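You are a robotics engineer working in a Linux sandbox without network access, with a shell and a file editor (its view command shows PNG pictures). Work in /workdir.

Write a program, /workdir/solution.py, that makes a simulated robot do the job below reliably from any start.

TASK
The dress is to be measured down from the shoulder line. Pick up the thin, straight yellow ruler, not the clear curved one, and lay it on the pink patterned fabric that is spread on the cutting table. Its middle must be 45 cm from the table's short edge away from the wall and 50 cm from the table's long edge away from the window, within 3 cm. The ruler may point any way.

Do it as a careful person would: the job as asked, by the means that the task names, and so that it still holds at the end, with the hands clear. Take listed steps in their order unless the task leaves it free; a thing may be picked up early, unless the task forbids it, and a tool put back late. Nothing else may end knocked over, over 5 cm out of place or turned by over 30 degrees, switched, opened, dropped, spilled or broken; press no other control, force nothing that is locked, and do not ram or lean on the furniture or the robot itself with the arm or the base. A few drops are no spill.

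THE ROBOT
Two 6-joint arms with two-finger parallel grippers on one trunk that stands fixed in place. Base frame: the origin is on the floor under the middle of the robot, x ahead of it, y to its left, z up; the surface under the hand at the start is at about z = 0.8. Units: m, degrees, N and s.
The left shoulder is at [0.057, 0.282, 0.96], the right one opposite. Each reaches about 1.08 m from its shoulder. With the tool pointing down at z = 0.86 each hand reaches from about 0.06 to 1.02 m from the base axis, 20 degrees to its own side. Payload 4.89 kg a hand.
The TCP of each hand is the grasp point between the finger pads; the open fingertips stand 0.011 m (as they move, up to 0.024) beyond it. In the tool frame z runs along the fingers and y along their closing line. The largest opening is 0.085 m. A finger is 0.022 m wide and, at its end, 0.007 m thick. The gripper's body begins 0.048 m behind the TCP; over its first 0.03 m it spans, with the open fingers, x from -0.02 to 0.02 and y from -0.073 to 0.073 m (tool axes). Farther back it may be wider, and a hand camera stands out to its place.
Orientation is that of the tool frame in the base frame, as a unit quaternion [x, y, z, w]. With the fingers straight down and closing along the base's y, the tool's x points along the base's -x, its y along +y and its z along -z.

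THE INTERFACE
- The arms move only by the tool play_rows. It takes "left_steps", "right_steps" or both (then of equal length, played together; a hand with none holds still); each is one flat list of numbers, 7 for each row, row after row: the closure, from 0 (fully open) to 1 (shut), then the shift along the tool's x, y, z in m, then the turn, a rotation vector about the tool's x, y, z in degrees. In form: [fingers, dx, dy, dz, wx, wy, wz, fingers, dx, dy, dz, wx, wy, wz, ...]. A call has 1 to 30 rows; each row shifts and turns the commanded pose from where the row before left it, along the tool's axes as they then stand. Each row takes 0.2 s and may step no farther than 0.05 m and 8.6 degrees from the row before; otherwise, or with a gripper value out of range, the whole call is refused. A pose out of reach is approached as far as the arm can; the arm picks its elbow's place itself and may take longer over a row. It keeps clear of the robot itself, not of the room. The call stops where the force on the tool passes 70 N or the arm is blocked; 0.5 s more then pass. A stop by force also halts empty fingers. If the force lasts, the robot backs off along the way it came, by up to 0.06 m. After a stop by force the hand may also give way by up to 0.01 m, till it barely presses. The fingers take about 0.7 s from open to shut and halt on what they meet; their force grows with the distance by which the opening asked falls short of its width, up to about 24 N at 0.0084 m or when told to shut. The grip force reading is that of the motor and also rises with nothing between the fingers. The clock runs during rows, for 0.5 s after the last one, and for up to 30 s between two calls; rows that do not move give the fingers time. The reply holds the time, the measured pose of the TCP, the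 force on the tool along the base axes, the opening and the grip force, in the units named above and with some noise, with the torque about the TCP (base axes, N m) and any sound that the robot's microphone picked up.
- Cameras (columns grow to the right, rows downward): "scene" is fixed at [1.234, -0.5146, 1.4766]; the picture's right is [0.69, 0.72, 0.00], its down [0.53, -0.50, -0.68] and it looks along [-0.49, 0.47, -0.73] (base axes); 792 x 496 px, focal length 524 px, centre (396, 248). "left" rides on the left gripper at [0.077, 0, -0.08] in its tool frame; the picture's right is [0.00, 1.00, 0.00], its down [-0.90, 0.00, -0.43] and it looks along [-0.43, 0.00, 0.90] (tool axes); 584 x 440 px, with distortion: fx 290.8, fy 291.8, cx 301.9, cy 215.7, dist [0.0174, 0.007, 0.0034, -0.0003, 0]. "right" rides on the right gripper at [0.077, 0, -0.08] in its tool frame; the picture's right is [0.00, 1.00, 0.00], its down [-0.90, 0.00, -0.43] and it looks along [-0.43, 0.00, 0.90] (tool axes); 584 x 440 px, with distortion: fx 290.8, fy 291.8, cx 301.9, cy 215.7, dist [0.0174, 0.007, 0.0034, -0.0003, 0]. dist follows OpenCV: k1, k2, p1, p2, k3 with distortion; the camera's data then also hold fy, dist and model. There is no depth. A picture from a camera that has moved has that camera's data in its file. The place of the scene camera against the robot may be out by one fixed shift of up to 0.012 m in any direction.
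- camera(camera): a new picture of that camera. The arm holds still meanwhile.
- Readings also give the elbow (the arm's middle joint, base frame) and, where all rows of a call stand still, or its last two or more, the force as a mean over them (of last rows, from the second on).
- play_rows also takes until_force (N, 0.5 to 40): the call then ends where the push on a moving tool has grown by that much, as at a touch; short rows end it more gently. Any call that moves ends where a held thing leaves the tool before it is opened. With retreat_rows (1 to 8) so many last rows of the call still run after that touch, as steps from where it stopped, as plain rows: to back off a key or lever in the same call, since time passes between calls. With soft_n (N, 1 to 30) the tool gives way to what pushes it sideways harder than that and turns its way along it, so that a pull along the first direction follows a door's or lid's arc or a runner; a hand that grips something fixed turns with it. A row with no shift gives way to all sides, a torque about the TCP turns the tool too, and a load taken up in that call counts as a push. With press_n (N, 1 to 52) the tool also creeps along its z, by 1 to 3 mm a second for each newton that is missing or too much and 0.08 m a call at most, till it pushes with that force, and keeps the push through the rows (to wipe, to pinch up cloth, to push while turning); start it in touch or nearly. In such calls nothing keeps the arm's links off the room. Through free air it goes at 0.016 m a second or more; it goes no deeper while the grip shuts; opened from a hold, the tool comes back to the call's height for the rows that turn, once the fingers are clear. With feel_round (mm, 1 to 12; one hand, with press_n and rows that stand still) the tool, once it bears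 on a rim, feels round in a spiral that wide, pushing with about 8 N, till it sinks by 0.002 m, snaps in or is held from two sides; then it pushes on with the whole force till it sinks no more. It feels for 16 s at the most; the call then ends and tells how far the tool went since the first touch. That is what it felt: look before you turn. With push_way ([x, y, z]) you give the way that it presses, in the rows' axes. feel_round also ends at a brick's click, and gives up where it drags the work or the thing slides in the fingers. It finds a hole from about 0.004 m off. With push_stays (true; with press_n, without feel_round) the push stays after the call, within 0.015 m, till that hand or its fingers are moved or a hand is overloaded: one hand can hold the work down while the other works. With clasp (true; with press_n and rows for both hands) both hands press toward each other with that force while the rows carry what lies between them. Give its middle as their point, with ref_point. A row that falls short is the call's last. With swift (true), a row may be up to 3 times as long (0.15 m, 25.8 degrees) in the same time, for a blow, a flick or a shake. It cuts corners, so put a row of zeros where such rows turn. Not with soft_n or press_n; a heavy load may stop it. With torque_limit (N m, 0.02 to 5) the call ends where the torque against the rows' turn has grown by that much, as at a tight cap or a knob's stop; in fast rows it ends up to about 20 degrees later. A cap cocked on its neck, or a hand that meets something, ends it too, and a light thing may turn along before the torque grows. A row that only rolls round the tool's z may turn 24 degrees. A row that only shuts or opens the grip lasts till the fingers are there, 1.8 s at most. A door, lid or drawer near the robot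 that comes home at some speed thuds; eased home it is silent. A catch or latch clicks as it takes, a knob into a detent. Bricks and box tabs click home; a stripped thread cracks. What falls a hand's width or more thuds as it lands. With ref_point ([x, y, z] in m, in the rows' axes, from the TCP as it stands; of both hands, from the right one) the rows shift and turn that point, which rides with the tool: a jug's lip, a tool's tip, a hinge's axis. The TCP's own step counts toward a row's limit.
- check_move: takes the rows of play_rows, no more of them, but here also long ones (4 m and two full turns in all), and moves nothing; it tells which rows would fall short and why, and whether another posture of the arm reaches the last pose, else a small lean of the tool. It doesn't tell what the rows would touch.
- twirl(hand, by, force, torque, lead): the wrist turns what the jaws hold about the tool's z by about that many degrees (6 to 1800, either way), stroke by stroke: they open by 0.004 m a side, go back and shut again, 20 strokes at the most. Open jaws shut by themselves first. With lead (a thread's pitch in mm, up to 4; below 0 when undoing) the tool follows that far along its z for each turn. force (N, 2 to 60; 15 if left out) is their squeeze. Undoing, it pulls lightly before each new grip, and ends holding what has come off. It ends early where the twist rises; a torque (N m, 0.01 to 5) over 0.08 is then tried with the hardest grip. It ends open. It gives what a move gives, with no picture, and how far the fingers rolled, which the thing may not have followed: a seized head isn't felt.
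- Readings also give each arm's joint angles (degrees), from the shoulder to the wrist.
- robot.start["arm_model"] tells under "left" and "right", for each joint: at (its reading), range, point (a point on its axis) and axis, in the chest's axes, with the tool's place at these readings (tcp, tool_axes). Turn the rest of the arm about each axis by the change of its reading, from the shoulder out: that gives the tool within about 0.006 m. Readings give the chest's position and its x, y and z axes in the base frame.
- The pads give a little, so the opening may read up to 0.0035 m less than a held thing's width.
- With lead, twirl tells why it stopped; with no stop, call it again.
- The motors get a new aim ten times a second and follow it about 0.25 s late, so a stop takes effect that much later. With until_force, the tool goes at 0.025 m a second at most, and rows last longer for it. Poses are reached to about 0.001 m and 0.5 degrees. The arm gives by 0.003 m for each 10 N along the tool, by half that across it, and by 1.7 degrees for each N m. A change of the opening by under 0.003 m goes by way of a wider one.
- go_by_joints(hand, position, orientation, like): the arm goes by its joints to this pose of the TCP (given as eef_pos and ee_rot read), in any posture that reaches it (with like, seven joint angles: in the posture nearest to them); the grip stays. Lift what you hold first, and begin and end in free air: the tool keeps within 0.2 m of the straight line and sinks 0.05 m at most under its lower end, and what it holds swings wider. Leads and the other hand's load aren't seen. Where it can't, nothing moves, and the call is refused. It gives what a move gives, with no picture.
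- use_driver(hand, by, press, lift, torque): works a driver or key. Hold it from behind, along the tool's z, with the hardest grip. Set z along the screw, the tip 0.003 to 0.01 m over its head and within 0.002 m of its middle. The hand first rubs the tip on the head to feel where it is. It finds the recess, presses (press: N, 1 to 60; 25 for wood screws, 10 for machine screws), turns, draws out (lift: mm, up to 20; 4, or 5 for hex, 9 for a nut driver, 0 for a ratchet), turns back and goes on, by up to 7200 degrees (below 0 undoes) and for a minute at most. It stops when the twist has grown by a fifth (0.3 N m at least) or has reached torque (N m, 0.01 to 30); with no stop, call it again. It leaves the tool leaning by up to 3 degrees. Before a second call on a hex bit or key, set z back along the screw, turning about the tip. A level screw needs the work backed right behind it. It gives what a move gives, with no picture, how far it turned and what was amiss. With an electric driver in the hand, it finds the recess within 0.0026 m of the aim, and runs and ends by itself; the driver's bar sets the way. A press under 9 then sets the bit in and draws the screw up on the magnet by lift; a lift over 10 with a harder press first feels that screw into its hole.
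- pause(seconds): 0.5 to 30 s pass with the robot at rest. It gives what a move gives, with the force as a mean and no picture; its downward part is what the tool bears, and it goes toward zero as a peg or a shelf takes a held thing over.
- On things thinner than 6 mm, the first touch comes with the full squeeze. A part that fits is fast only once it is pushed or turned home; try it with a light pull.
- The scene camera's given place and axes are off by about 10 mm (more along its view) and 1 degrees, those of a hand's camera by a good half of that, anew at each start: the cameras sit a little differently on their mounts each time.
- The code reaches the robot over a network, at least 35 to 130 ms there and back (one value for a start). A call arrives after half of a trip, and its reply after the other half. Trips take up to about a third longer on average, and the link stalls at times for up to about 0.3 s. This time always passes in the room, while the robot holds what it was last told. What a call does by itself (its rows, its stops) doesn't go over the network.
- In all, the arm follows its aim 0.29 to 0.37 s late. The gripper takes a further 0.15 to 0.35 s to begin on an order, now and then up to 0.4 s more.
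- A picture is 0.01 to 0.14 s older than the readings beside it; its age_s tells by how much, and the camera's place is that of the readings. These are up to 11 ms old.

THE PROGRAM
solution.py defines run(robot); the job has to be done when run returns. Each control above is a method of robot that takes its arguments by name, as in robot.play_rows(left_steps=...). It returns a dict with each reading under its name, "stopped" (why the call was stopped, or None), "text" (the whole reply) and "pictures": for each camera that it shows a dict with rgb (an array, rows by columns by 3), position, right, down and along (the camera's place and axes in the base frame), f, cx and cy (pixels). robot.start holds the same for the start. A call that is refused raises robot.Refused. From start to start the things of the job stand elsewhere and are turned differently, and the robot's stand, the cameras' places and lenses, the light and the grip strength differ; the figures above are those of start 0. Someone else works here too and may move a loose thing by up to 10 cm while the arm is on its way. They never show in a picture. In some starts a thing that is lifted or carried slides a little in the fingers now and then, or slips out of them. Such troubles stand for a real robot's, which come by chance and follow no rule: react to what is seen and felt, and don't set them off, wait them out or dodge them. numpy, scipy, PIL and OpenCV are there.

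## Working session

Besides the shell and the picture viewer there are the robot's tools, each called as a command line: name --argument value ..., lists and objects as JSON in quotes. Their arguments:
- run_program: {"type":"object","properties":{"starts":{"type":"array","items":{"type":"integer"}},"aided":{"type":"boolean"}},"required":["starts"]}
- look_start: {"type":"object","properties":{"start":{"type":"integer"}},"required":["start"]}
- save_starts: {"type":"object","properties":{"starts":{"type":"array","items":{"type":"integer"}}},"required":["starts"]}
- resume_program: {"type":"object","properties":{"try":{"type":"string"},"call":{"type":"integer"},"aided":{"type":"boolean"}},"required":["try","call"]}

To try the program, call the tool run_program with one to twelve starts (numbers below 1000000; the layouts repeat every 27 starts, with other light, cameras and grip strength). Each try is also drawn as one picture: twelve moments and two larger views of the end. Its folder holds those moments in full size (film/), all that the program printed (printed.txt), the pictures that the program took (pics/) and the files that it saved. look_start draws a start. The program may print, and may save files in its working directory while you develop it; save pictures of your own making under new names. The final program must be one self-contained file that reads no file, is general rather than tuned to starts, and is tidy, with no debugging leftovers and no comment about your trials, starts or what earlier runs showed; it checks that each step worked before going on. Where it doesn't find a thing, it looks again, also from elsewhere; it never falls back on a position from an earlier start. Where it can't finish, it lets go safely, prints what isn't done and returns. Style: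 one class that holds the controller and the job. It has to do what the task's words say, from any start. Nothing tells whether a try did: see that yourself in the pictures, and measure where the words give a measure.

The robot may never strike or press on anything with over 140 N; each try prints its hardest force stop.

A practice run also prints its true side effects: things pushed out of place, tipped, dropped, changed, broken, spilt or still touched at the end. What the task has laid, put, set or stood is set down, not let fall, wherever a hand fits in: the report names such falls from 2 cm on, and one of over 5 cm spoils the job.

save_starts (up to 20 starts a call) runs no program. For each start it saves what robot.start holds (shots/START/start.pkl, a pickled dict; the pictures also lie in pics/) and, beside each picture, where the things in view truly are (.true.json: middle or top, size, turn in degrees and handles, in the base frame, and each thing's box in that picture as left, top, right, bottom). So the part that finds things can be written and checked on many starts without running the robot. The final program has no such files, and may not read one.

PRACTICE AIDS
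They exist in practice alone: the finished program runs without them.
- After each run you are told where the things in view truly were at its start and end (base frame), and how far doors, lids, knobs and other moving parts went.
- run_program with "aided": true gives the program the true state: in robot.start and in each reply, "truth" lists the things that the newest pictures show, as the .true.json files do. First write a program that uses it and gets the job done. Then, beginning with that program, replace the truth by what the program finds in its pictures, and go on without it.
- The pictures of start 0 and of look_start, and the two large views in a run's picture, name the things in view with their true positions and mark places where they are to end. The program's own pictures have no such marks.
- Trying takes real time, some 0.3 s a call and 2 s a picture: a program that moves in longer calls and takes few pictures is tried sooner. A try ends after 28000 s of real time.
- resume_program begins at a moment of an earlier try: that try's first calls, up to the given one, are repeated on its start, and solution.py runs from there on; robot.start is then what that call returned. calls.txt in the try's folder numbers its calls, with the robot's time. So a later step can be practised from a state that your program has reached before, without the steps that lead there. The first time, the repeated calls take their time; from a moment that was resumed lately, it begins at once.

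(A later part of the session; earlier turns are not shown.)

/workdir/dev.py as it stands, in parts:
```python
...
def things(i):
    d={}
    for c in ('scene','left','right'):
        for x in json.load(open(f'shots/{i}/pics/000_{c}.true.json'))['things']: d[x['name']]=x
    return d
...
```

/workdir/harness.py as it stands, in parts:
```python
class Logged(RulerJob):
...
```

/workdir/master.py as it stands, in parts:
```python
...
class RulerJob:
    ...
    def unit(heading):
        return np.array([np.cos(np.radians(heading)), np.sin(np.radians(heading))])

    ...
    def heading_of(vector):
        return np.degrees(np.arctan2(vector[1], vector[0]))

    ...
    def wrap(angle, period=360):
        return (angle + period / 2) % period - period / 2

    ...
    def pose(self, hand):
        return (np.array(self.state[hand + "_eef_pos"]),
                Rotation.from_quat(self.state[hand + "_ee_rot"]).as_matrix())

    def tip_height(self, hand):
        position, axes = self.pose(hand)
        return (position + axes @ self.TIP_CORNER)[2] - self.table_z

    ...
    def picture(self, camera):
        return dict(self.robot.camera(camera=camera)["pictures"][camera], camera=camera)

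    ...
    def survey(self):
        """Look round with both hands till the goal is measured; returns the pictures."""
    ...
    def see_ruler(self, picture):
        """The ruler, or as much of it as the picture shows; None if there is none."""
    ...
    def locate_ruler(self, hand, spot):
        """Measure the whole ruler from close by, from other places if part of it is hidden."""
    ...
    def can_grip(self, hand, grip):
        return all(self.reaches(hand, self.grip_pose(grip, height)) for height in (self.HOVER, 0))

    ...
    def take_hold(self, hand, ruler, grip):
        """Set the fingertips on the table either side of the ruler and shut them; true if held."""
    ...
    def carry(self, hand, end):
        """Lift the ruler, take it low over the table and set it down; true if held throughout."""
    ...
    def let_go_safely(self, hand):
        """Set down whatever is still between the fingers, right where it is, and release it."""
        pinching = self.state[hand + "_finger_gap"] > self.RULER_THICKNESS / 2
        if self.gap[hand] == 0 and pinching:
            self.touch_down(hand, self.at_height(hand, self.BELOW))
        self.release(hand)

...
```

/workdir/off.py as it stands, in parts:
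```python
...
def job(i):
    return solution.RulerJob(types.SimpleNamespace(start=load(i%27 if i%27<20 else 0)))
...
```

View /tmp/m17.png

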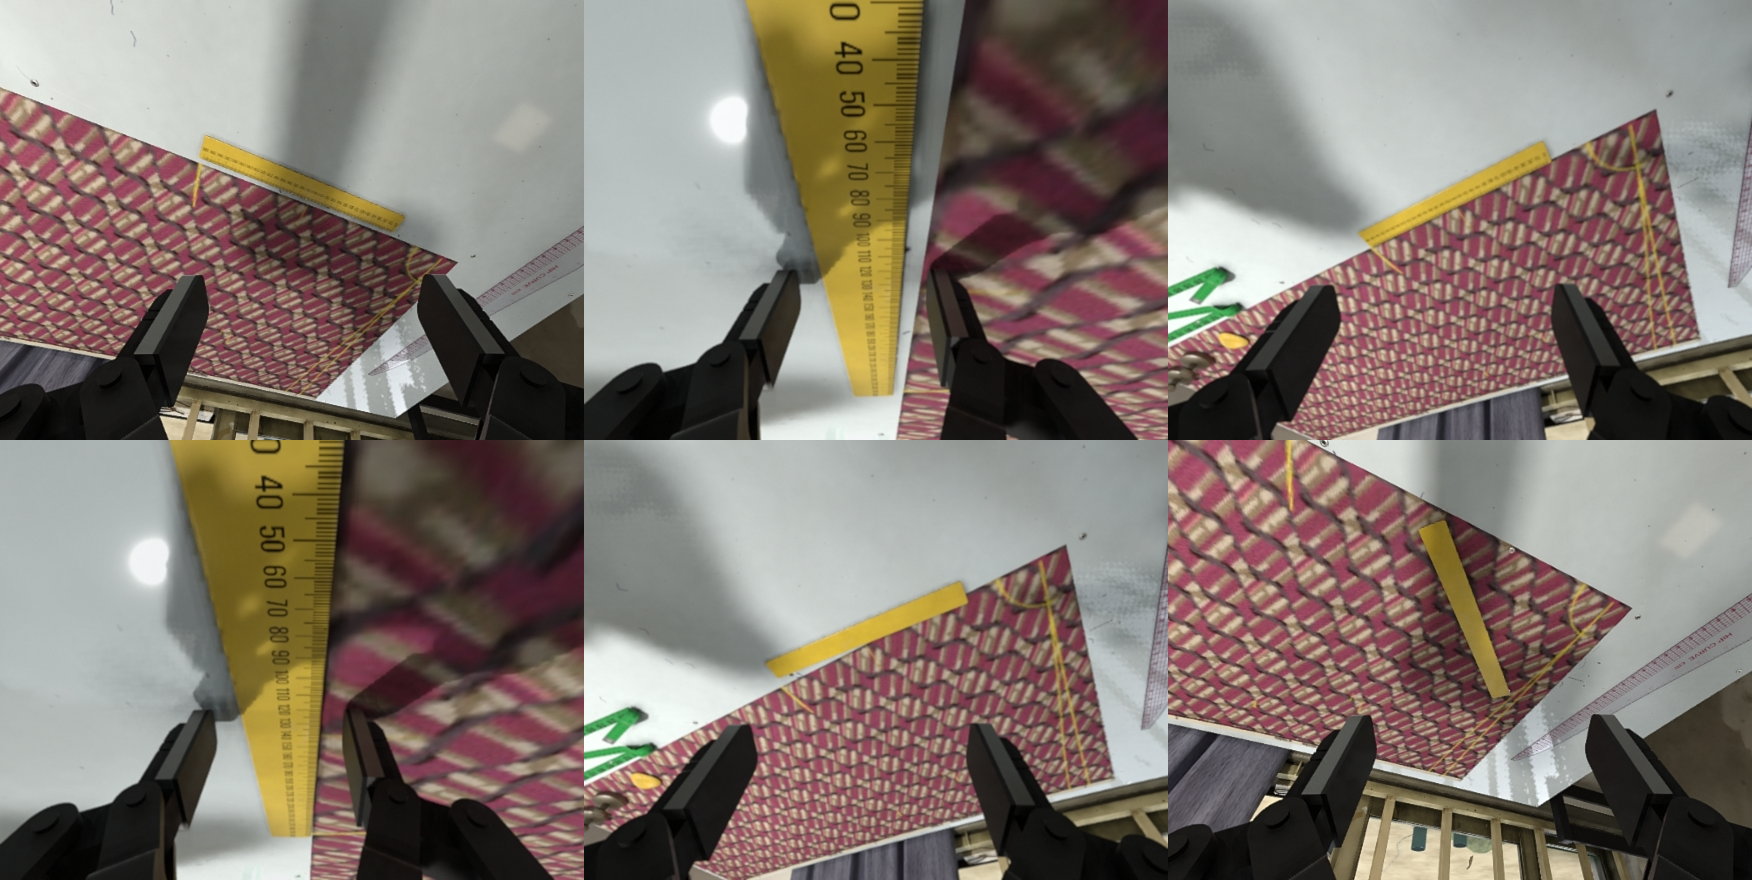

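```bash
cd /workdir; for s in 12 16 46 40; do echo "== $s"; grep -v "gap 0.08\|THERE True\|EDGE" runs/008_start$s/log.txt | grep -v "gap 0.05" | cut -c1-175; done
```

```text
== 12
15.5 GOAL True [0.93450583 0.09765241] 0.7977436727229095
15.5 see scene None
15.5 see right [ 0.9102 -0.2146] 135.3 0.310
22.7 see right [ 0.9124 -0.2118] 135.1 0.308
22.7 PLAN right pick 315 put 385 lean 25 off 0.030
35.4 right 6 [0.8918, -0.1911, 0.8258] tip 0.8008 roll 0.1 F [-0.1, -0.5, 6.5] gap 0.034 44.4 elb 58.9  
36.7 right 3 [0.8917, -0.1908, 0.8578] tip 0.8328 roll 0.2 F [-0.5, 0.7, -0.3] gap 0.034 45.0 elb 58.0  
38.8 right 19 [0.8962, -0.1068, 0.8572] tip 0.8322 roll -0.3 F [0.3, -0.2, 0.2] gap 0.0 33.1 elb 55.4 stopped in row 8 (right hand): the held thing left the tool; the commande
44.9 see right [ 0.9142 -0.1805] 139.5 0.308
44.9 PLAN right pick 319 put 389 lean 25 off 0.030
57.8 right 6 [0.8907, -0.1607, 0.8256] tip 0.8006 roll -0.0 F [-1.0, -0.8, 6.0] gap 0.0342 44.1 elb 57.9  
59.1 right 3 [0.8914, -0.1616, 0.8587] tip 0.8337 roll 0.0 F [-0.2, -0.6, 0.6] gap 0.0342 43.4 elb 56.8  
61.4 right 18 [0.8977, -0.0666, 0.8584] tip 0.8334 roll -0.3 F [0.5, 0.4, 0.0] gap 0.0 35.3 elb 53.3 stopped in row 9 (right hand): the held thing left the tool; the commanded
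67.7 see right [ 0.921  -0.1427] 149.0 0.308
67.7 PLAN right pick 329 put 389 lean 25 off 0.030
80.0 right 6 [0.8957, -0.1277, 0.8256] tip 0.8006 roll -0.2 F [-0.5, -0.7, 4.8] gap 0.034 43.2 elb 56.4  
82.1 right 3 [0.8961, -0.1284, 0.8575] tip 0.8325 roll -0.4 F [-0.4, 0.4, 0.4] gap 0.0 32.3 elb 55.3 stopped in row 3 (right hand): the held thing left the tool; the commanded
88.4 see right [ 0.9212 -0.143 ] 148.9 0.308
88.4 PLAN right pick 329 put 389 lean 25 off 0.030
100.9 right 6 [0.8968, -0.1275, 0.8257] tip 0.8007 roll 0.1 F [-0.4, -1.4, 5.6] gap 0.0338 43.7 elb 56.4  
102.2 right 3 [0.8971, -0.1275, 0.8597] tip 0.8347 roll -0.0 F [-0.3, 0.8, -0.8] gap 0.0338 43.9 elb 55.2  
106.2 right 16 [0.9087, 0.083, 0.8591] tip 0.8341 roll 0.1 F [-1.2, -0.6, -0.5] gap 0.0338 44.1 elb 31.5  
107.9 right 5 [0.9079, 0.0825, 0.8383] tip 0.8133 roll 0.1 F [0.0, -0.6, -0.1] gap 0.0338 43.2 elb 32.7  
111.5 right 30 [0.9086, 0.0837, 0.827] tip 0.8020 roll -0.1 F [-1.0, 0.7, 0.9] gap 0.0338 43.3 elb 32.1 stopped in row 15 (right hand): the force on the tool changed by as muc
118.3 see right [0.9348 0.0983] -151.7 0.308
== 16
14.9 GOAL True [0.93412472 0.09808619] 0.7976099870611464
14.9 see scene [ 0.9617 -0.2585] 135.3 0.310
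22.4 see right [ 0.9651 -0.2627] 135.2 0.310
22.4 PLAN right pick 315 put 385 lean 25 off 0.030
27.8 THERE False
31.9 see right [ 0.9712 -0.3124] 134.8 0.310
31.9 PLAN right pick 315 put 385 lean 25 off 0.030
44.8 right 6 [0.9513, -0.2891, 0.8257] tip 0.8007 roll -0.0 F [0.0, 0.5, 5.2] gap 0.034 27.8 elb 50.2  
46.1 right 3 [0.9511, -0.2892, 0.8568] tip 0.8318 roll -0.0 F [-0.6, 0.0, -0.3] gap 0.034 27.7 elb 49.3  
48.0 right 26 [0.9434, -0.2193, 0.8577] tip 0.8327 roll 0.1 F [-0.7, 0.1, 0.1] gap 0.0 21.9 elb 51.3 stopped in row 7 (right hand): the held thing left the tool; the commanded
54.5 see right [ 0.9729 -0.3033] 135.4 0.310
54.5 PLAN right pick 315 put 385 lean 25 off 0.030
67.2 right 6 [0.952, -0.2826, 0.8257] tip 0.8007 roll -0.0 F [-0.7, 0.2, 5.5] gap 0.0338 27.7 elb 50.0  
68.5 right 3 [0.9518, -0.2826, 0.8568] tip 0.8318 roll -0.0 F [0.4, 0.1, -0.3] gap 0.0338 28.2 elb 49.0  
70.8 right 25 [0.9393, -0.1816, 0.8605] tip 0.8355 roll 0.0 F [-1.0, 0.1, -0.1] gap 0.0 22.2 elb 51.5 stopped in row 9 (right hand): the held thing left the tool; the commande
77.2 see right [ 0.9713 -0.2646] 141.8 0.310
77.2 PLAN right pick 322 put 372 lean 20 off 0.060
89.8 right 6 [0.926, -0.2308, 0.8258] tip 0.8009 roll 0.3 F [-0.4, 0.3, 5.7] gap 0.0341 27.3 elb 53.3  
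91.2 right 3 [0.9277, -0.2301, 0.8558] tip 0.8309 roll 0.2 F [-0.5, -0.5, 0.0] gap 0.0341 28.1 elb 51.5  
96.3 right 22 [0.8777, 0.0864, 0.8623] tip 0.8374 roll 0.0 F [0.1, 0.4, -0.8] gap 0.0341 27.8 elb 31.3  
98.0 right 5 [0.8788, 0.0861, 0.8369] tip 0.8120 roll 0.0 F [-0.2, -0.9, 0.0] gap 0.0341 27.7 elb 32.5  
101.3 right 30 [0.8775, 0.0861, 0.827] tip 0.8021 roll -0.1 F [-0.4, -0.6, 0.4] gap 0.0341 27.4 elb 34.2 stopped in row 14 (right hand): the force on the tool changed by as mu
108.2 see right [0.9328 0.0982] -168.2 0.309
== 46
15.5 GOAL True [0.89935155 0.13281011] 0.7980491620148081
15.5 see scene [0.6744 0.0281] 134.7 0.312
23.6 see left [0.6731 0.0287] 134.7 0.311
23.6 PLAN left pick 315 put 315 lean 5 off 0.000
35.9 left 6 [0.6795, 0.022, 0.8243] tip 0.8010 roll 0.2 F [-1.4, 0.1, 7.4] gap 0.0341 34.7 elb 83.0  
37.2 left 3 [0.6794, 0.0226, 0.856] tip 0.8327 roll 0.1 F [0.7, -1.2, 0.3] gap 0.0341 0.0 elb 81.9  
38.3 left 17 [0.6982, 0.0305, 0.857] tip 0.8336 roll 0.2 F [-0.6, -0.2, 0.0] gap 0.0 28.1 elb 79.4 stopped in row 4 (left hand): the held thing left the tool; the commanded p 
44.6 see left [0.6722 0.0283] 134.1 0.311
44.6 PLAN left pick 314 put 314 lean 5 off 0.000
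56.1 left 6 [0.6785, 0.0217, 0.8275] tip 0.8041 roll 0.5 F [0.3, 0.8, 2.9] gap 0.0001 25.3 elb 83.3 stopped in row 3 (left hand): the held thing left the tool; the commanded p
63.0 see left [0.6909 0.0448] 136.1 0.311
63.0 PLAN left pick 316 put 316 lean 5 off 0.000
75.7 left 6 [0.6984, 0.0388, 0.8243] tip 0.8009 roll 0.2 F [-0.4, -0.6, 7.3] gap 0.0341 34.5 elb 81.8  
77.0 left 3 [0.6982, 0.039, 0.8561] tip 0.8327 roll 0.1 F [-0.4, 0.6, 0.3] gap 0.0001 28.1 elb 80.6  
83.4 see left [0.6898 0.0448] 136.1 0.312
83.4 PLAN left pick 316 put 316 lean 5 off 0.000
95.6 left 6 [0.6981, 0.0381, 0.8243] tip 0.8009 roll 0.3 F [0.1, 1.0, 6.9] gap 0.0342 35.4 elb 81.9  
97.7 left 3 [0.6974, 0.0388, 0.8562] tip 0.8328 roll 0.3 F [0.3, 0.3, -0.3] gap 0.0 25.1 elb 80.8 stopped in row 3 (left hand): the held thing left the tool; the commanded p 
104.1 see left [0.6889 0.0459] 135.8 0.311
104.1 PLAN left pick 316 put 316 lean 5 off 0.000
116.5 left 6 [0.6963, 0.0398, 0.8239] tip 0.8005 roll 0.0 F [0.7, -0.1, 7.2] gap 0.0338 34.6 elb 82.3  
117.8 left 3 [0.6958, 0.0395, 0.8556] tip 0.8322 roll -0.0 F [0.3, 0.5, -0.5] gap 0.0338 34.8 elb 81.1  
120.4 left 16 [0.8038, 0.084, 0.858] tip 0.8346 roll 0.1 F [0.3, 0.5, -0.3] gap 0.0 27.0 elb 62.9 stopped in row 10 (left hand): the held thing left the tool; the commanded  
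126.6 see left [0.7962 0.0931] 138.0 0.310
126.6 PLAN left pick 318 put 318 lean 5 off 0.000
138.6 left 6 [0.8045, 0.088, 0.8253] tip 0.8019 roll 0.4 F [0.6, 0.7, 5.6] gap 0.0342 34.4 elb 65.1  
139.9 left 3 [0.8039, 0.088, 0.8564] tip 0.8330 roll 0.2 F [0.4, -0.8, -0.1] gap 0.0342 34.4 elb 63.8  
142.3 left 8 [0.9063, 0.1273, 0.8594] tip 0.8360 roll -0.2 F [1.0, 0.0, -1.2] gap 0.0342 34.4 elb 35.7  
143.9 left 5 [0.9058, 0.1263, 0.8361] tip 0.8127 roll -0.2 F [0.2, -0.1, -1.5] gap 0.0342 34.9 elb 37.4  
147.3 left 30 [0.9059, 0.1263, 0.8258] tip 0.8024 roll -0.2 F [0.6, 0.4, 0.7] gap 0.0342 34.1 elb 38.1 stopped in row 14 (left hand): the force on the tool changed by as much 
154.0 see left [0.9005 0.1297] 136.5 0.310
== 40
16.0 GOAL True [0.93407558 0.09797006] 0.7982379872559663
16.0 see scene [0.7749 0.0008] 135.2 0.312
24.0 see left [7.764e-01 5.000e-04] 135.0 0.312
24.0 PLAN left pick 315 put 315 lean 10 off 0.015
36.7 left 6 [0.7712, 0.0058, 0.8249] tip 0.8008 roll 0.2 F [-1.3, 0.3, 5.6] gap 0.0337 27.0 elb 67.9  
38.0 left 3 [0.7711, 0.006, 0.8568] tip 0.8328 roll 0.3 F [0.3, -1.2, -0.7] gap 0.016 2.1 elb 66.6  
39.0 left 30 [0.7711, 0.006, 0.8567] tip 0.8327 roll 0.3 F [-0.3, 0.3, 0.4] gap 0.0 21.4 elb 66.6 stopped in row 3 (left hand): the held thing left the tool; the commanded p 
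45.5 see left [0.7742 0.0036] 134.5 0.312
45.5 PLAN left pick 314 put 314 lean 10 off 0.015
57.8 left 6 [0.7695, 0.01, 0.8249] tip 0.8008 roll -0.0 F [-0.6, 0.9, 5.5] gap 0.0341 27.2 elb 68.9  
59.1 left 3 [0.7696, 0.0105, 0.8571] tip 0.8330 roll 0.1 F [0.3, -0.1, -0.5] gap 0.0341 27.0 elb 67.7  
62.5 left 13 [0.927, 0.1034, 0.8597] tip 0.8356 roll 0.1 F [0.0, -0.7, -0.3] gap 0.0341 26.8 elb 31.9  
64.2 left 5 [0.9288, 0.1028, 0.8373] tip 0.8133 roll -0.1 F [0.2, 0.6, -0.7] gap 0.0341 26.7 elb 31.8  
68.1 left 30 [0.9283, 0.1022, 0.8265] tip 0.8024 roll -0.2 F [0.5, 0.6, 1.1] gap 0.0341 26.8 elb 32.9 stopped in row 16 (left hand): the force on the tool changed by as much a
74.9 see left [0.9352 0.0969] 134.2 0.312
```

```bash
cd /workdir; for s in 34 36 10 14 15 18 38; do echo "== $s"; grep -v "gap 0.08\|THERE True\|EDGE\|GOAL" runs/008_start$s/log.txt | grep -v "gap 0.05" | cut -c1-135; done; cat exp2.py exp3.py
```

```text
== 34
15.1 see scene [0.7576 0.0778] 134.9 0.311
22.6 see left [0.7574 0.08  ] 134.9 0.312
22.6 PLAN left pick 315 put 315 lean 5 off 0.000
35.0 left 6 [0.7622, 0.0736, 0.8242] tip 0.8008 roll 0.1 F [0.5, 0.7, 5.2] gap 0.034 39.0 elb 72.8  
36.5 left 4 [0.7619, 0.0739, 0.8583] tip 0.8349 roll 0.0 F [-0.3, 0.3, 0.6] gap 0.034 38.3 elb 71.5  
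39.3 left 11 [0.9043, 0.1266, 0.8608] tip 0.8374 roll 0.0 F [0.1, 1.1, 0.0] gap 0.034 38.2 elb 36.6  
41.0 left 5 [0.905, 0.1269, 0.8367] tip 0.8134 roll 0.1 F [-0.2, 0.7, -0.9] gap 0.034 38.2 elb 37.2  
44.4 left 30 [0.9054, 0.1273, 0.8256] tip 0.8022 roll 0.1 F [-0.5, 0.7, 0.8] gap 0.034 38.5 elb 38.1 stopped in row 15 (left hand): the
51.2 see left [0.9002 0.1336] 134.4 0.312
== 36
15.4 see scene [0.8104 0.0013] 134.7 0.308
23.0 see left [ 0.8116 -0.0012] 134.8 0.312
23.0 PLAN left pick 315 put 325 lean 10 off 0.015
28.6 THERE False
32.8 see left [ 0.8007 -0.0675] 138.2 0.312
32.8 PLAN left pick 318 put 328 lean 10 off 0.015
45.7 left 6 [0.7953, -0.0631, 0.8247] tip 0.8007 roll 0.1 F [0.6, 0.0, 5.3] gap 0.034 35.2 elb 51.9  
47.0 left 3 [0.7941, -0.0625, 0.8583] tip 0.8343 roll 0.1 F [-0.2, 0.3, -0.2] gap 0.034 34.8 elb 50.8  
50.8 left 15 [0.9293, 0.1012, 0.8584] tip 0.8343 roll 0.1 F [-0.1, 0.7, -1.0] gap 0.034 35.9 elb 32.3  
52.5 left 5 [0.9298, 0.1008, 0.8379] tip 0.8138 roll 0.1 F [0.9, -0.3, -0.7] gap 0.034 35.7 elb 33.3  
56.3 left 30 [0.9291, 0.1006, 0.826] tip 0.8019 roll 0.2 F [0.6, -0.6, 0.9] gap 0.034 35.2 elb 34.2 stopped in row 16 (left hand): the 
63.1 see left [0.935  0.0972] 148.3 0.311
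== 10
15.2 see scene [0.8769 0.0181] 135.1 0.309
22.8 see left [0.8843 0.0148] 134.8 0.312
22.8 PLAN left pick 315 put 325 lean 15 off 0.015
35.1 left 6 [0.8766, 0.0214, 0.8254] tip 0.8008 roll 0.1 F [-0.8, -2.2, 4.9] gap 0.0342 31.9 elb 48.3  
36.4 left 3 [0.8768, 0.0222, 0.8572] tip 0.8326 roll 0.1 F [-0.2, -0.1, 0.4] gap 0.0342 32.0 elb 46.9  
39.1 left 10 [0.9618, 0.1386, 0.861] tip 0.8364 roll 0.1 F [-0.4, 0.5, -0.4] gap 0.0342 31.4 elb 31.7  
40.8 left 5 [0.9605, 0.1383, 0.8376] tip 0.8130 roll -0.1 F [-0.4, -0.8, -0.9] gap 0.0342 32.1 elb 34.3  
44.3 left 30 [0.9602, 0.1384, 0.8266] tip 0.8020 roll -0.1 F [0.4, 1.2, 1.2] gap 0.0342 32.3 elb 35.0 stopped in row 14 (left hand): th
51.0 see left [0.9682 0.1328] 144.8 0.311
== 14
16.3 see scene [ 0.8681 -0.1681] 135.2 0.244
24.0 see right [ 0.8946 -0.194 ] 135.2 0.311
24.0 PLAN right pick 315 put 385 lean 25 off 0.030
37.2 right 6 [0.8742, -0.1731, 0.8257] tip 0.8007 roll 0.1 F [-1.9, 0.4, 5.1] gap 0.0339 37.1 elb 61.9  
38.6 right 3 [0.874, -0.1733, 0.8585] tip 0.8335 roll 0.1 F [0.0, -0.7, -0.8] gap 0.0339 36.6 elb 61.0  
43.0 right 18 [0.9068, 0.0842, 0.8609] tip 0.8359 roll -0.3 F [-0.2, -0.4, -0.5] gap 0.0339 37.4 elb 30.6  
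44.8 right 5 [0.9085, 0.0856, 0.8385] tip 0.8135 roll 0.3 F [0.7, -0.5, -0.6] gap 0.0339 37.1 elb 31.3  
48.6 right 30 [0.909, 0.0862, 0.8271] tip 0.8021 roll 0.2 F [-0.3, 0.1, 1.0] gap 0.0339 37.2 elb 31.5 stopped in row 16 (right hand): t
55.8 see right [0.9355 0.0986] -154.9 0.309
== 15
16.3 see scene [ 0.9244 -0.2106] 134.9 0.318
23.8 see right [ 0.9471 -0.2406] 135.5 0.307
23.8 PLAN right pick 315 put 385 lean 25 off 0.030
36.5 right 6 [0.9265, -0.2191, 0.8257] tip 0.8007 roll 0.0 F [-2.0, 1.7, 4.7] gap 0.0336 43.8 elb 52.3  
37.8 right 3 [0.9259, -0.2196, 0.8569] tip 0.8319 roll 0.0 F [0.3, 0.8, 0.1] gap 0.0336 43.5 elb 51.5  
42.7 right 21 [0.9088, 0.0849, 0.859] tip 0.8340 roll -0.2 F [-0.4, 0.0, -0.3] gap 0.0336 43.9 elb 29.8  
44.4 right 5 [0.9073, 0.0862, 0.836] tip 0.8110 roll 0.0 F [-0.8, 0.4, -1.2] gap 0.0336 43.9 elb 31.4  
47.6 right 30 [0.9083, 0.0865, 0.8271] tip 0.8021 roll -0.0 F [1.1, -0.9, 0.4] gap 0.0336 43.3 elb 31.4 stopped in row 13 (right hand):
54.2 see right [0.9353 0.1005] -155.2 0.306
== 18
16.0 see scene [ 0.9324 -0.1954] 135.2 0.312
23.5 see right [ 0.9356 -0.1982] 135.1 0.310
23.5 PLAN right pick 315 put 375 lean 20 off 0.045
36.7 right 6 [0.9065, -0.1673, 0.8259] tip 0.8010 roll 0.1 F [-0.7, -0.1, 5.5] gap 0.034 31.4 elb 49.7  
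38.4 right 4 [0.9062, -0.168, 0.8588] tip 0.8339 roll -0.1 F [-0.4, -0.5, -1.5] gap 0.034 31.6 elb 48.4  
43.1 right 20 [0.8561, 0.1218, 0.8603] tip 0.8354 roll 0.1 F [-1.1, -0.6, -0.9] gap 0.034 32.0 elb 32.0  
44.9 right 5 [0.8592, 0.1217, 0.8412] tip 0.8163 roll 0.2 F [-0.2, 0.0, -0.2] gap 0.034 31.8 elb 31.8  
49.2 right 30 [0.8586, 0.1225, 0.8272] tip 0.8023 roll 0.0 F [0.0, -1.0, 1.4] gap 0.034 31.5 elb 31.7 stopped in row 19 (right hand): t
55.8 see right [0.8992 0.1335] -165.0 0.309
== 38
15.8 see scene [ 1.0015 -0.1833] 134.9 0.312
23.4 see right [ 0.9986 -0.1858] 134.9 0.311
23.4 PLAN right pick 315 put 355 lean 25 off 0.075
36.3 right 6 [0.946, -0.133, 0.8255] tip 0.8005 roll 0.0 F [-0.4, -0.1, 5.2] gap 0.0341 32.0 elb 32.9  
37.9 right 4 [0.9468, -0.1325, 0.8584] tip 0.8334 roll -0.0 F [0.3, 0.2, 0.4] gap 0.0341 32.9 elb 30.8  
41.4 right 14 [0.8965, 0.0707, 0.8629] tip 0.8379 roll -0.2 F [-0.2, 0.1, -1.3] gap 0.0341 32.7 elb 28.7  
43.1 right 5 [0.8964, 0.0669, 0.8411] tip 0.8161 roll 0.2 F [-0.7, -0.3, 0.2] gap 0.0341 32.8 elb 32.1  
47.0 right 30 [0.8968, 0.0676, 0.8273] tip 0.8023 roll 0.2 F [0.2, 0.1, 1.2] gap 0.0341 32.9 elb 32.2 stopped in row 16 (right hand): t
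53.7 see right [0.9715 0.0621] 174.6 0.310


def run(robot):
    j = Logged(robot); j.survey(); hand = "left"
    ruler = j.locate_ruler(hand, j.see_ruler(j.picture("scene"))["middle"])
    for lean, off in ((0,0),(0,0.06),(10,0.06),(25,0.075),(30,0.03),(35,0.03),(30,0.105),(35,0.135),(40,0.06)):
        hd = j.wrap(ruler["heading"], 180); g = (ruler["middle"], hd, lean, off)
        ok = j.pick_up(hand, ruler, g)
        t = lambda: [(x["centre"], x["tilt"]) for x in robot.camera(camera="scene")["truth"] if x["name"] == "ruler"]
        out = [lean, off, ok, t()]
        if ok:
            j.move({hand: j.grasp_pose(ruler["middle"] + [0.08, 0.12], hd + 40, lean, off, 0.04)}, step=0.015, turn=4)
            j.move({hand: j.grasp_pose(*g, 0.04)}, step=0.015, turn=4)
            out += [j.holding(hand), j.state["left_finger_force"], t()]
            j.carry(hand, g)
        print(*out)
        j.let_go(hand); ruler = j.locate_ruler(hand, ruler["middle"])


class T(Logged):
    squeeze = 0.0
    def set_gap(self, hand, gap):
        super().set_gap(hand, gap if gap > 0 else self.squeeze)

def run(robot):
    j = T(robot); j.survey(); hand = "left"
    ruler = j.locate_ruler(hand, j.see_ruler(j.picture("scene"))["middle"])
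    home = j.goal + [-0.17, -0.14]
    def rel():
        x = [x for x in j.state["truth"] if x["name"] == "ruler"][0]; p, R = j.pose(hand); tip = p + R @ j.TIP_CORNER
        d = np.array(x["centre"]) - tip; y = R[:, 1]; e = np.array([y[1], -y[0], 0])
        return "%.0f,%.0f,t%d" % (d @ e * 1000, d[2] * 1000, x["tilt"])
    for lean, sq in ((15,0),(15,0.0305),(0,0),(0,0.0305))*2:
        j.squeeze = sq; off = 0.0
        hd = j.wrap(ruler["heading"], 180); g = (ruler["middle"], hd, lean, off)
        ok = j.pick_up(hand, ruler, g)
        out = [lean, sq, ok, j.state["left_finger_force"], j.state["left_finger_gap"], rel()]
        if ok:
            for k in (1, 2, 3, 2, 1, 0):
                j.move({hand: j.grasp_pose(home + k * np.array([0.03, -0.03]), -45 + 8 * k, lean, off, 0.04)}, step=0.015, turn=4)
                out.append(rel())
                if not j.holding(hand): out.append("LOST"); break
            else: out.append(j.carry(hand, (home, -45, lean, off)))
        print(*out)
        j.let_go(hand); ruler = j.locate_ruler(hand, j.pose(hand)[0][:2])
```

```bash
cd /workdir; cat off.py dev.py; python3 -c "
from off import *
from dev import *
import numpy as np
j=job(0); print(j.arm)
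m=j.robot.start['arm_model']['left']
for k in m: print(k, np.round(m[k],3).tolist())
for i in (0,8,17,19):
    print(i)
    for t in things(i).values() if isinstance(things(i),dict) else things(i): print('  ',t['name'],t.get('centre',t.get('top')),t['size'],t['yaw'])
"; sed -n 292,368p master.py
```

```text
from dev import *
import importlib,solution,time,types,glob,os
def job(i):
    return solution.RulerJob(types.SimpleNamespace(start=load(i%27 if i%27<20 else 0)))
def pics(d):
    out=[]
    for f in sorted(glob.glob(d+'/pics/*.png')):
        p=json.load(open(f[:-4]+'.json')); p={k:(np.array(v) if isinstance(v,list) else v) for k,v in p.items()}
        p['rgb']=np.array(Image.open(f).convert('RGB')); p['camera']=f[:-4].split('_')[-1]; p['name']=os.path.basename(f)[:-4]; out.append(p)
    return out
import pickle,json,numpy as np,cv2
from PIL import Image
def load(i): return pickle.load(open(f'shots/{i}/start.pkl','rb'))
def things(i):
    d={}
    for c in ('scene','left','right'):
        for x in json.load(open(f'shots/{i}/pics/000_{c}.true.json'))['things']: d[x['name']]=x
    return d
def frame_from_brush(b):
    a=np.radians(b['yaw']-12); u=np.array([np.cos(a),np.sin(a)]); v=np.array([-u[1],u[0]])
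    a0=np.radians(-45); u0=np.array([np.cos(a0),np.sin(a0)]); v0=np.array([-u0[1],u0[0]])
    d=np.array([0.933,0.099])-[0.414,0.067]
    goal=np.array(b['centre'][:2])+u*(d@u0)+v*(d@v0)
    return goal-0.45*u-0.5*v,u,v,goal
def project(p,P):
    d=P-p['position']; z=np.maximum(d@p['along'],1e-3); x=d@p['right']/z; y=d@p['down']/z
    if 'dist' in p:
        k1,k2,p1,p2,k3=p['dist']; r=np.minimum(x*x+y*y,4); g=1+k1*r+k2*r*r+k3*r**3
        x,y=x*g+2*p1*x*y+p2*(r+2*x*x),y*g+p1*(r+2*y*y)+2*p2*x*y
    return p['f']*x+p['cx'],p.get('fy',p['f'])*y+p['cy']
def top(p,x0=0,x1=1.6,y0=-0.9,y1=0.9,res=0.003):
    X,Y=np.meshgrid(np.arange(x0,x1,res),np.arange(y1,y0,-res))
    u,v=project(p,np.dstack([X,Y,X*0+0.8]))
    return cv2.remap(p['rgb'],u.astype('f'),v.astype('f'),cv2.INTER_LINEAR)
{'left': {'base': array([0.06  , 0.4201, 0.96  ]), 'aside': np.float64(-0.13399411), 'stretch': np.float64(0.817124505084224), 'wrist': np.float64(0.09992667), 'tool': np.float64(0.242)}, 'right': {'base': array([ 0.06  , -0.4199,  0.96  ]), 'aside': np.float64(0.13394653999999998), 'stretch': np.float64(0.8170298553193124), 'wrist': np.float64(0.09997623999999995), 'tool': np.float64(0.24200000000000002)}}
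at [1.35, 11.9, 0.0, 98.5, 110.4, 90.0, 1.35]
range [[-170.0, 170.0], [-95.0, 112.0], [0.0, 0.0], [2.0, 164.0], [-66.0, 273.0], [-170.0, 170.0], [-175.0, 175.0]]
point [[0.06, 0.42, 0.0], [0.057, 0.282, 0.0], [0.057, 0.282, 0.0], [0.147, 0.411, 0.416], [0.515, 0.402, 0.279], [0.512, 0.275, 0.279], [0.612, 0.273, 0.179]]
axis [[0.0, 0.0, -1.0], [0.024, 1.0, 0.0], [0.0, 0.0, 0.0], [0.024, 1.0, 0.0], [-0.024, -1.0, 0.0], [1.0, -0.024, 0.0], [0.0, 0.0, 1.0]]
        Returns their rays, and the rays of points a little farther along each border, which
        runs with the pale side on its left as seen from above.
        """
        smooth = cv2.GaussianBlur(picture["rgb"].astype(np.float32), (0, 0), 1.5)
        pale = smooth.min(axis=2)
        borders = cv2.Canny(pale.astype(np.uint8), 15, 35, L2gradient=True)
        rows, columns = np.array(np.nonzero(borders[8:-8, 8:-8])) + 8
        slope = np.column_stack([cv2.GaussianBlur(part, (0, 0), 2)[rows, columns]
                                 for part in np.gradient(pale)[::-1]])
        slope /= np.linalg.norm(slope, axis=1, keepdims=True) + 1e-9
        pixels = np.column_stack([columns, rows])
        inside, outside = (smooth[tuple(np.rint(pixels + k * slope).astype(int).T[::-1])]
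                           for k in (5, -5))
        keep = ((inside.min(axis=1) > 1.3 * outside.min(axis=1) + 5)
                & (inside.min(axis=1) > np.maximum(0.7 * inside.max(axis=1), 50)))
        onward = pixels + slope[:, ::-1] * [-1, 1]
        return self.rays(picture, pixels[keep]), self.rays(picture, onward[keep])

    def steps_on_plane(self, picture):
        """Places of a picture's brightness steps and the headings toward their pale side."""
        if "steps" not in picture:
            picture["steps"] = self.brightness_steps(picture)
        points, onward = (self.on_plane(picture, rays) for rays in picture["steps"])
        return points, self.heading_of((onward - points).T) + 90

    def from_edges(self, corner, points):
        """How far points lie inside edges 0 and 1 of a corner.

        A corner is (heading, a, b): edge 0 holds the points p with p . unit(heading) = a,
        edge 1 those with p . unit(heading + 90) = b.
        """
        return points @ np.array([self.unit(corner[0]), self.unit(corner[0] + 90)]).T - corner[1:]

    def on_table(self, points):
        """Which points lie on the part of the table top that has been measured."""
        inside = self.from_edges(self.corner, points)
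        return ((inside > 0.01) & (inside < self.extent - 0.05)).all(axis=-1)

    def outline_fabric(self, pictures):
        """The outline of the largest group of pink patches in the hands' pictures, or None."""
        area = self.work_area(0.004)
        seen = np.any([self.pink(self.colours_at(picture, area))
                       for picture in pictures if picture["camera"] in self.SIDE], axis=0)
        patches = cv2.morphologyEx(seen.astype(np.uint8), cv2.MORPH_OPEN, np.ones((3, 3), np.uint8))
        if patches.sum() < 500:
            return None
        joined = cv2.dilate(patches, np.ones((9, 9), np.uint8))
        groups = cv2.connectedComponents(joined)[1] * patches
        points = area[groups == np.bincount(groups[groups > 0]).argmax()]
        return cv2.convexHull(points.astype(np.float32))[:, 0]

    def inside_fabric(self, point):
        """Distance from the fabric's border; negative outside."""
        return cv2.pointPolygonTest(self.fabric, (float(point[0]), float(point[1])), True)

    def guess_corner(self, pictures, inner_point):
        """Vote for two edges at right angles that are near the robot and have a point inside.

        The robot stands on the free side of the table, so these are the edges away from the wall
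        and away from the window.
        """
        points, inward = map(np.concatenate, zip(*map(self.steps_on_plane, pictures)))
        bins = np.arange(-0.9, 0.9, 0.005)
        votes, offsets = np.zeros(360), np.zeros(360)
        for heading in range(360):
            facing = points[np.abs(self.wrap(inward - heading)) < 6]
            counts = np.histogram(facing @ self.unit(heading), bins)[0]
            counts = np.convolve(counts, np.ones(5), "same")
            counts[bins[1:] > inner_point @ self.unit(heading)] = 0
            votes[heading], offsets[heading] = counts.max(), bins[counts.argmax()] + 0.0025
        first = int(np.argmax(votes * np.roll(votes, -90)))
        second = (first + 90) % 360
        if min(votes[first], votes[second]) < 150:
            return None
        return np.array([first, offsets[first], offsets[second]])

    def on_edge(self, picture, corner, edge, gate):Traceback (most recent call last):
  File "<string>", line 7, in <module>
    for k in m: print(k, np.round(m[k],3).tolist())
                         ~~~~~~~~^^^^^^^^
    return _wrapfunc(a, 'round', decimals=decimals, out=out)
    return _wrapit(obj, method, *args, **kwds)
    result = getattr(arr, method)(*args, **kwds)
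numpy._core._exceptions._UFuncOutputCastingError: Cannot cast ufunc 'multiply' output from dtype('float64') to dtype('bool') with casting rule 'same_kind'
```

View /workdir/runs/008_start17/film.png

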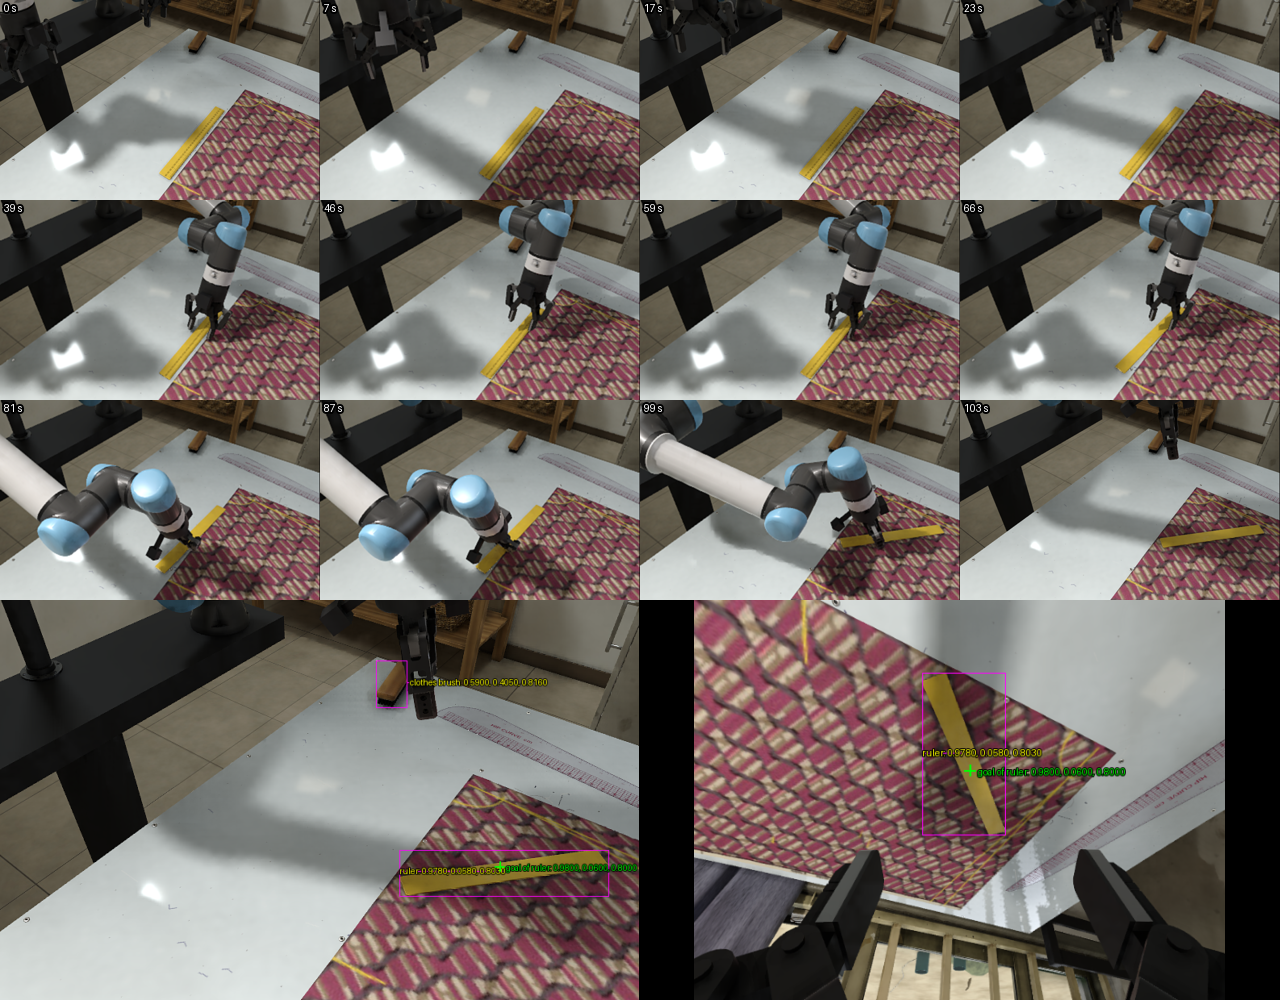

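```bash
cd /workdir; python3 -c "
from dev import *
for i in range(20):
    t=things(i); print(i,[(n,x.get('centre',x.get('top')),x['yaw']) for n,x in t.items()])
print(t)
"
cat > exp5.py <<'E'


def run(robot):
    j = Logged(robot); j.survey(); hand = "left"
    ruler = j.locate_ruler(hand, j.see_ruler(j.picture("scene"))["middle"])
    F = j.fabric.astype(float); E = np.roll(F, -1, 0) - F
    ks = [k for k in range(len(F)) if np.linalg.norm(E[k]) > 0.08]
    def dist(k):
        t = np.clip((ruler["middle"] - F[k]) @ E[k] / (E[k] @ E[k]), 0, 1); return np.linalg.norm(F[k] + t * E[k] - ruler["middle"])
    k = min(ks, key=dist)
    hd = j.heading_of(E[k]); hd = hd + j.wrap(j.corner[0] - hd, 90); hd = j.wrap(hd + 60, 180) - 60
    n = j.unit(hd + 90); base = ruler["middle"] + ((F[k] + E[k] / 2 - ruler["middle"]) @ n - 0.004) * n
    print("border", base, hd)
    def truth():
        x = [x for x in j.state["truth"] if x["name"] == "ruler"][0]; return x["centre"][2], x["tilt"]
    for lean in (20, 5):
        for d in (-0.08, -0.036, -0.030, -0.026, -0.022, -0.018, -0.010, 0.0, 0.010, 0.018, 0.024, 0.030, -0.08):
            h = hd + j.wrap(ruler["heading"] - hd, 180)
            grip = (ruler["middle"] - 0.03 * j.unit(h), h, lean)
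            end = (base + d * n - 0.03 * j.unit(hd), hd, lean)
            if not j.can_grip(hand, grip): print("no reach"); continue
            ok = j.take_hold(hand, ruler, grip)
            out = ["lean", lean, "at %.0f" % (1000 * (ruler["middle"] - base) @ n), ok, "tip %.4f" % (j.tip_height(hand) + j.table_z), j.state["left_finger_gap"], j.state["left_finger_force"], truth()]
            if ok: out += ["carried", j.carry(hand, end)]
            j.let_go_safely(hand); ruler = j.locate_ruler(hand, j.pose(hand)[0][:2])
            print(*out, truth())
E
cat master.py harness.py exp5.py > solution.py
```

```text
0 [('ruler', [0.953, -0.197, 0.801], -45.0), ('cutting table', [1.179, 0.002, 0.8], -45.0), ('curved ruler', [0.719, 0.379, 0.801], -52.0), ('clothes brush', [0.414, 0.067, 0.816], -33.0)]
1 [('ruler', [0.966, -0.245, 0.801], -45.0), ('cutting table', [1.179, -0.069, 0.8], -45.0), ('curved ruler', [0.704, 0.245, 0.801], -52.0), ('clothes brush', [0.414, -0.004, 0.816], -33.0)]
2 [('ruler', [0.897, -0.099, 0.801], -45.0), ('cutting table', [1.143, 0.037, 0.8], -45.0), ('curved ruler', [0.636, 0.319, 0.801], -52.0), ('clothes brush', [0.378, 0.103, 0.816], -33.0)]
3 [('ruler', [0.817, 0.033, 0.801], -90.0), ('cutting table', [1.085, -0.282, 0.8], -90.0), ('clothes brush', [0.59, 0.305, 0.816], -78.0)]
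4 [('ruler', [0.913, -0.064, 0.801], -45.0), ('cutting table', [1.179, 0.002, 0.8], -45.0), ('clothes brush', [0.414, 0.067, 0.816], -33.0), ('curved ruler', [0.796, 0.408, 0.801], -52.0)]
5 [('ruler', [0.786, 0.042, 0.801], -45.0), ('clothes brush', [0.449, 0.103, 0.816], -33.0), ('curved ruler', [0.808, 0.42, 0.801], -52.0)]
6 [('ruler', [0.827, -0.074, 0.801], -45.0), ('curved ruler', [0.715, 0.312, 0.801], -52.0), ('clothes brush', [0.414, -0.004, 0.816], -33.0)]
7 [('ruler', [0.757, 0.078, 0.801], -45.0), ('curved ruler', [0.643, 0.326, 0.801], -52.0), ('clothes brush', [0.378, 0.103, 0.816], -33.0)]
8 [('ruler', [0.961, -0.213, 0.801], -45.0), ('cutting table', [1.179, 0.002, 0.8], -45.0), ('curved ruler', [0.682, 0.294, 0.801], -52.0), ('clothes brush', [0.414, 0.067, 0.816], -33.0)]
9 [('ruler', [0.812, 0.0, 0.801], -45.0), ('cutting table', [1.179, 0.002, 0.8], -45.0), ('curved ruler', [0.715, 0.327, 0.801], -52.0), ('clothes brush', [0.414, 0.067, 0.816], -33.0)]
10 [('ruler', [0.885, 0.015, 0.801], -45.0), ('cutting table', [1.214, 0.037, 0.8], -45.0), ('clothes brush', [0.449, 0.103, 0.816], -33.0), ('curved ruler', [0.802, 0.413, 0.801], -52.0)]
11 [('ruler', [0.998, -0.186, 0.801], -45.0), ('cutting table', [1.214, -0.033, 0.8], -45.0), ('clothes brush', [0.449, 0.032, 0.816], -33.0), ('curved ruler', [0.741, 0.283, 0.801], -52.0)]
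12 [('ruler', [0.912, -0.212, 0.801], -45.0), ('clothes brush', [0.414, 0.067, 0.816], -33.0), ('curved ruler', [0.766, 0.378, 0.801], -52.0)]
13 [('ruler', [0.776, 0.001, 0.801], -45.0), ('curved ruler', [0.696, 0.308, 0.801], -52.0), ('clothes brush', [0.414, 0.067, 0.816], -33.0)]
14 [('ruler', [0.895, -0.194, 0.801], -45.0), ('clothes brush', [0.414, 0.067, 0.816], -33.0), ('curved ruler', [0.68, 0.293, 0.801], -52.0)]
15 [('ruler', [0.947, -0.243, 0.801], -45.0), ('cutting table', [1.179, 0.002, 0.8], -45.0), ('clothes brush', [0.414, 0.067, 0.816], -33.0), ('curved ruler', [0.766, 0.331, 0.801], -52.0)]
16 [('ruler', [0.964, -0.263, 0.801], -45.0), ('cutting table', [1.179, 0.002, 0.8], -45.0), ('curved ruler', [0.693, 0.305, 0.801], -52.0), ('clothes brush', [0.414, 0.067, 0.816], -33.0)]
17 [('ruler', [0.849, -0.049, 0.801], -90.0), ('cutting table', [1.085, -0.182, 0.8], -90.0), ('clothes brush', [0.59, 0.405, 0.816], -78.0)]
18 [('ruler', [0.936, -0.199, 0.801], -45.0), ('cutting table', [1.143, 0.037, 0.8], -45.0), ('clothes brush', [0.378, 0.103, 0.816], -33.0), ('curved ruler', [0.73, 0.413, 0.801], -52.0)]
19 [('ruler', [0.675, 0.028, 0.801], -45.0), ('cutting table', [1.143, 0.037, 0.8], -45.0), ('curved ruler', [0.732, 0.415, 0.801], -52.0), ('clothes brush', [0.378, 0.103, 0.816], -33.0)]
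{'ruler': {'name': 'ruler', 'centre': [0.675, 0.028, 0.801], 'size': [0.312, 0.034, 0.003], 'yaw': -45.0, 'tilt': 0, 'foot_top_z': [0.8, 0.803], 'box': [330, 93, 565, 283]}, 'cutting table': {'name': 'cutting table', 'top': [1.143, 0.037, 0.8], 'size': [1.36, 0.69], 'yaw': -45.0}, 'curved ruler': {'name': 'curved ruler', 'centre': [0.732, 0.415, 0.801], 'size': [0.082, 0.56, 0.002], 'yaw': -52.0, 'tilt': 0, 'foot_top_z': [0.8, 0.802]}, 'clothes brush': {'name': 'clothes brush', 'centre': [0.378, 0.103, 0.816], 'size': [0.15, 0.042, 0.032], 'yaw': -33.0, 'tilt': 0, 'foot_top_z': [0.8, 0.832]}}
```

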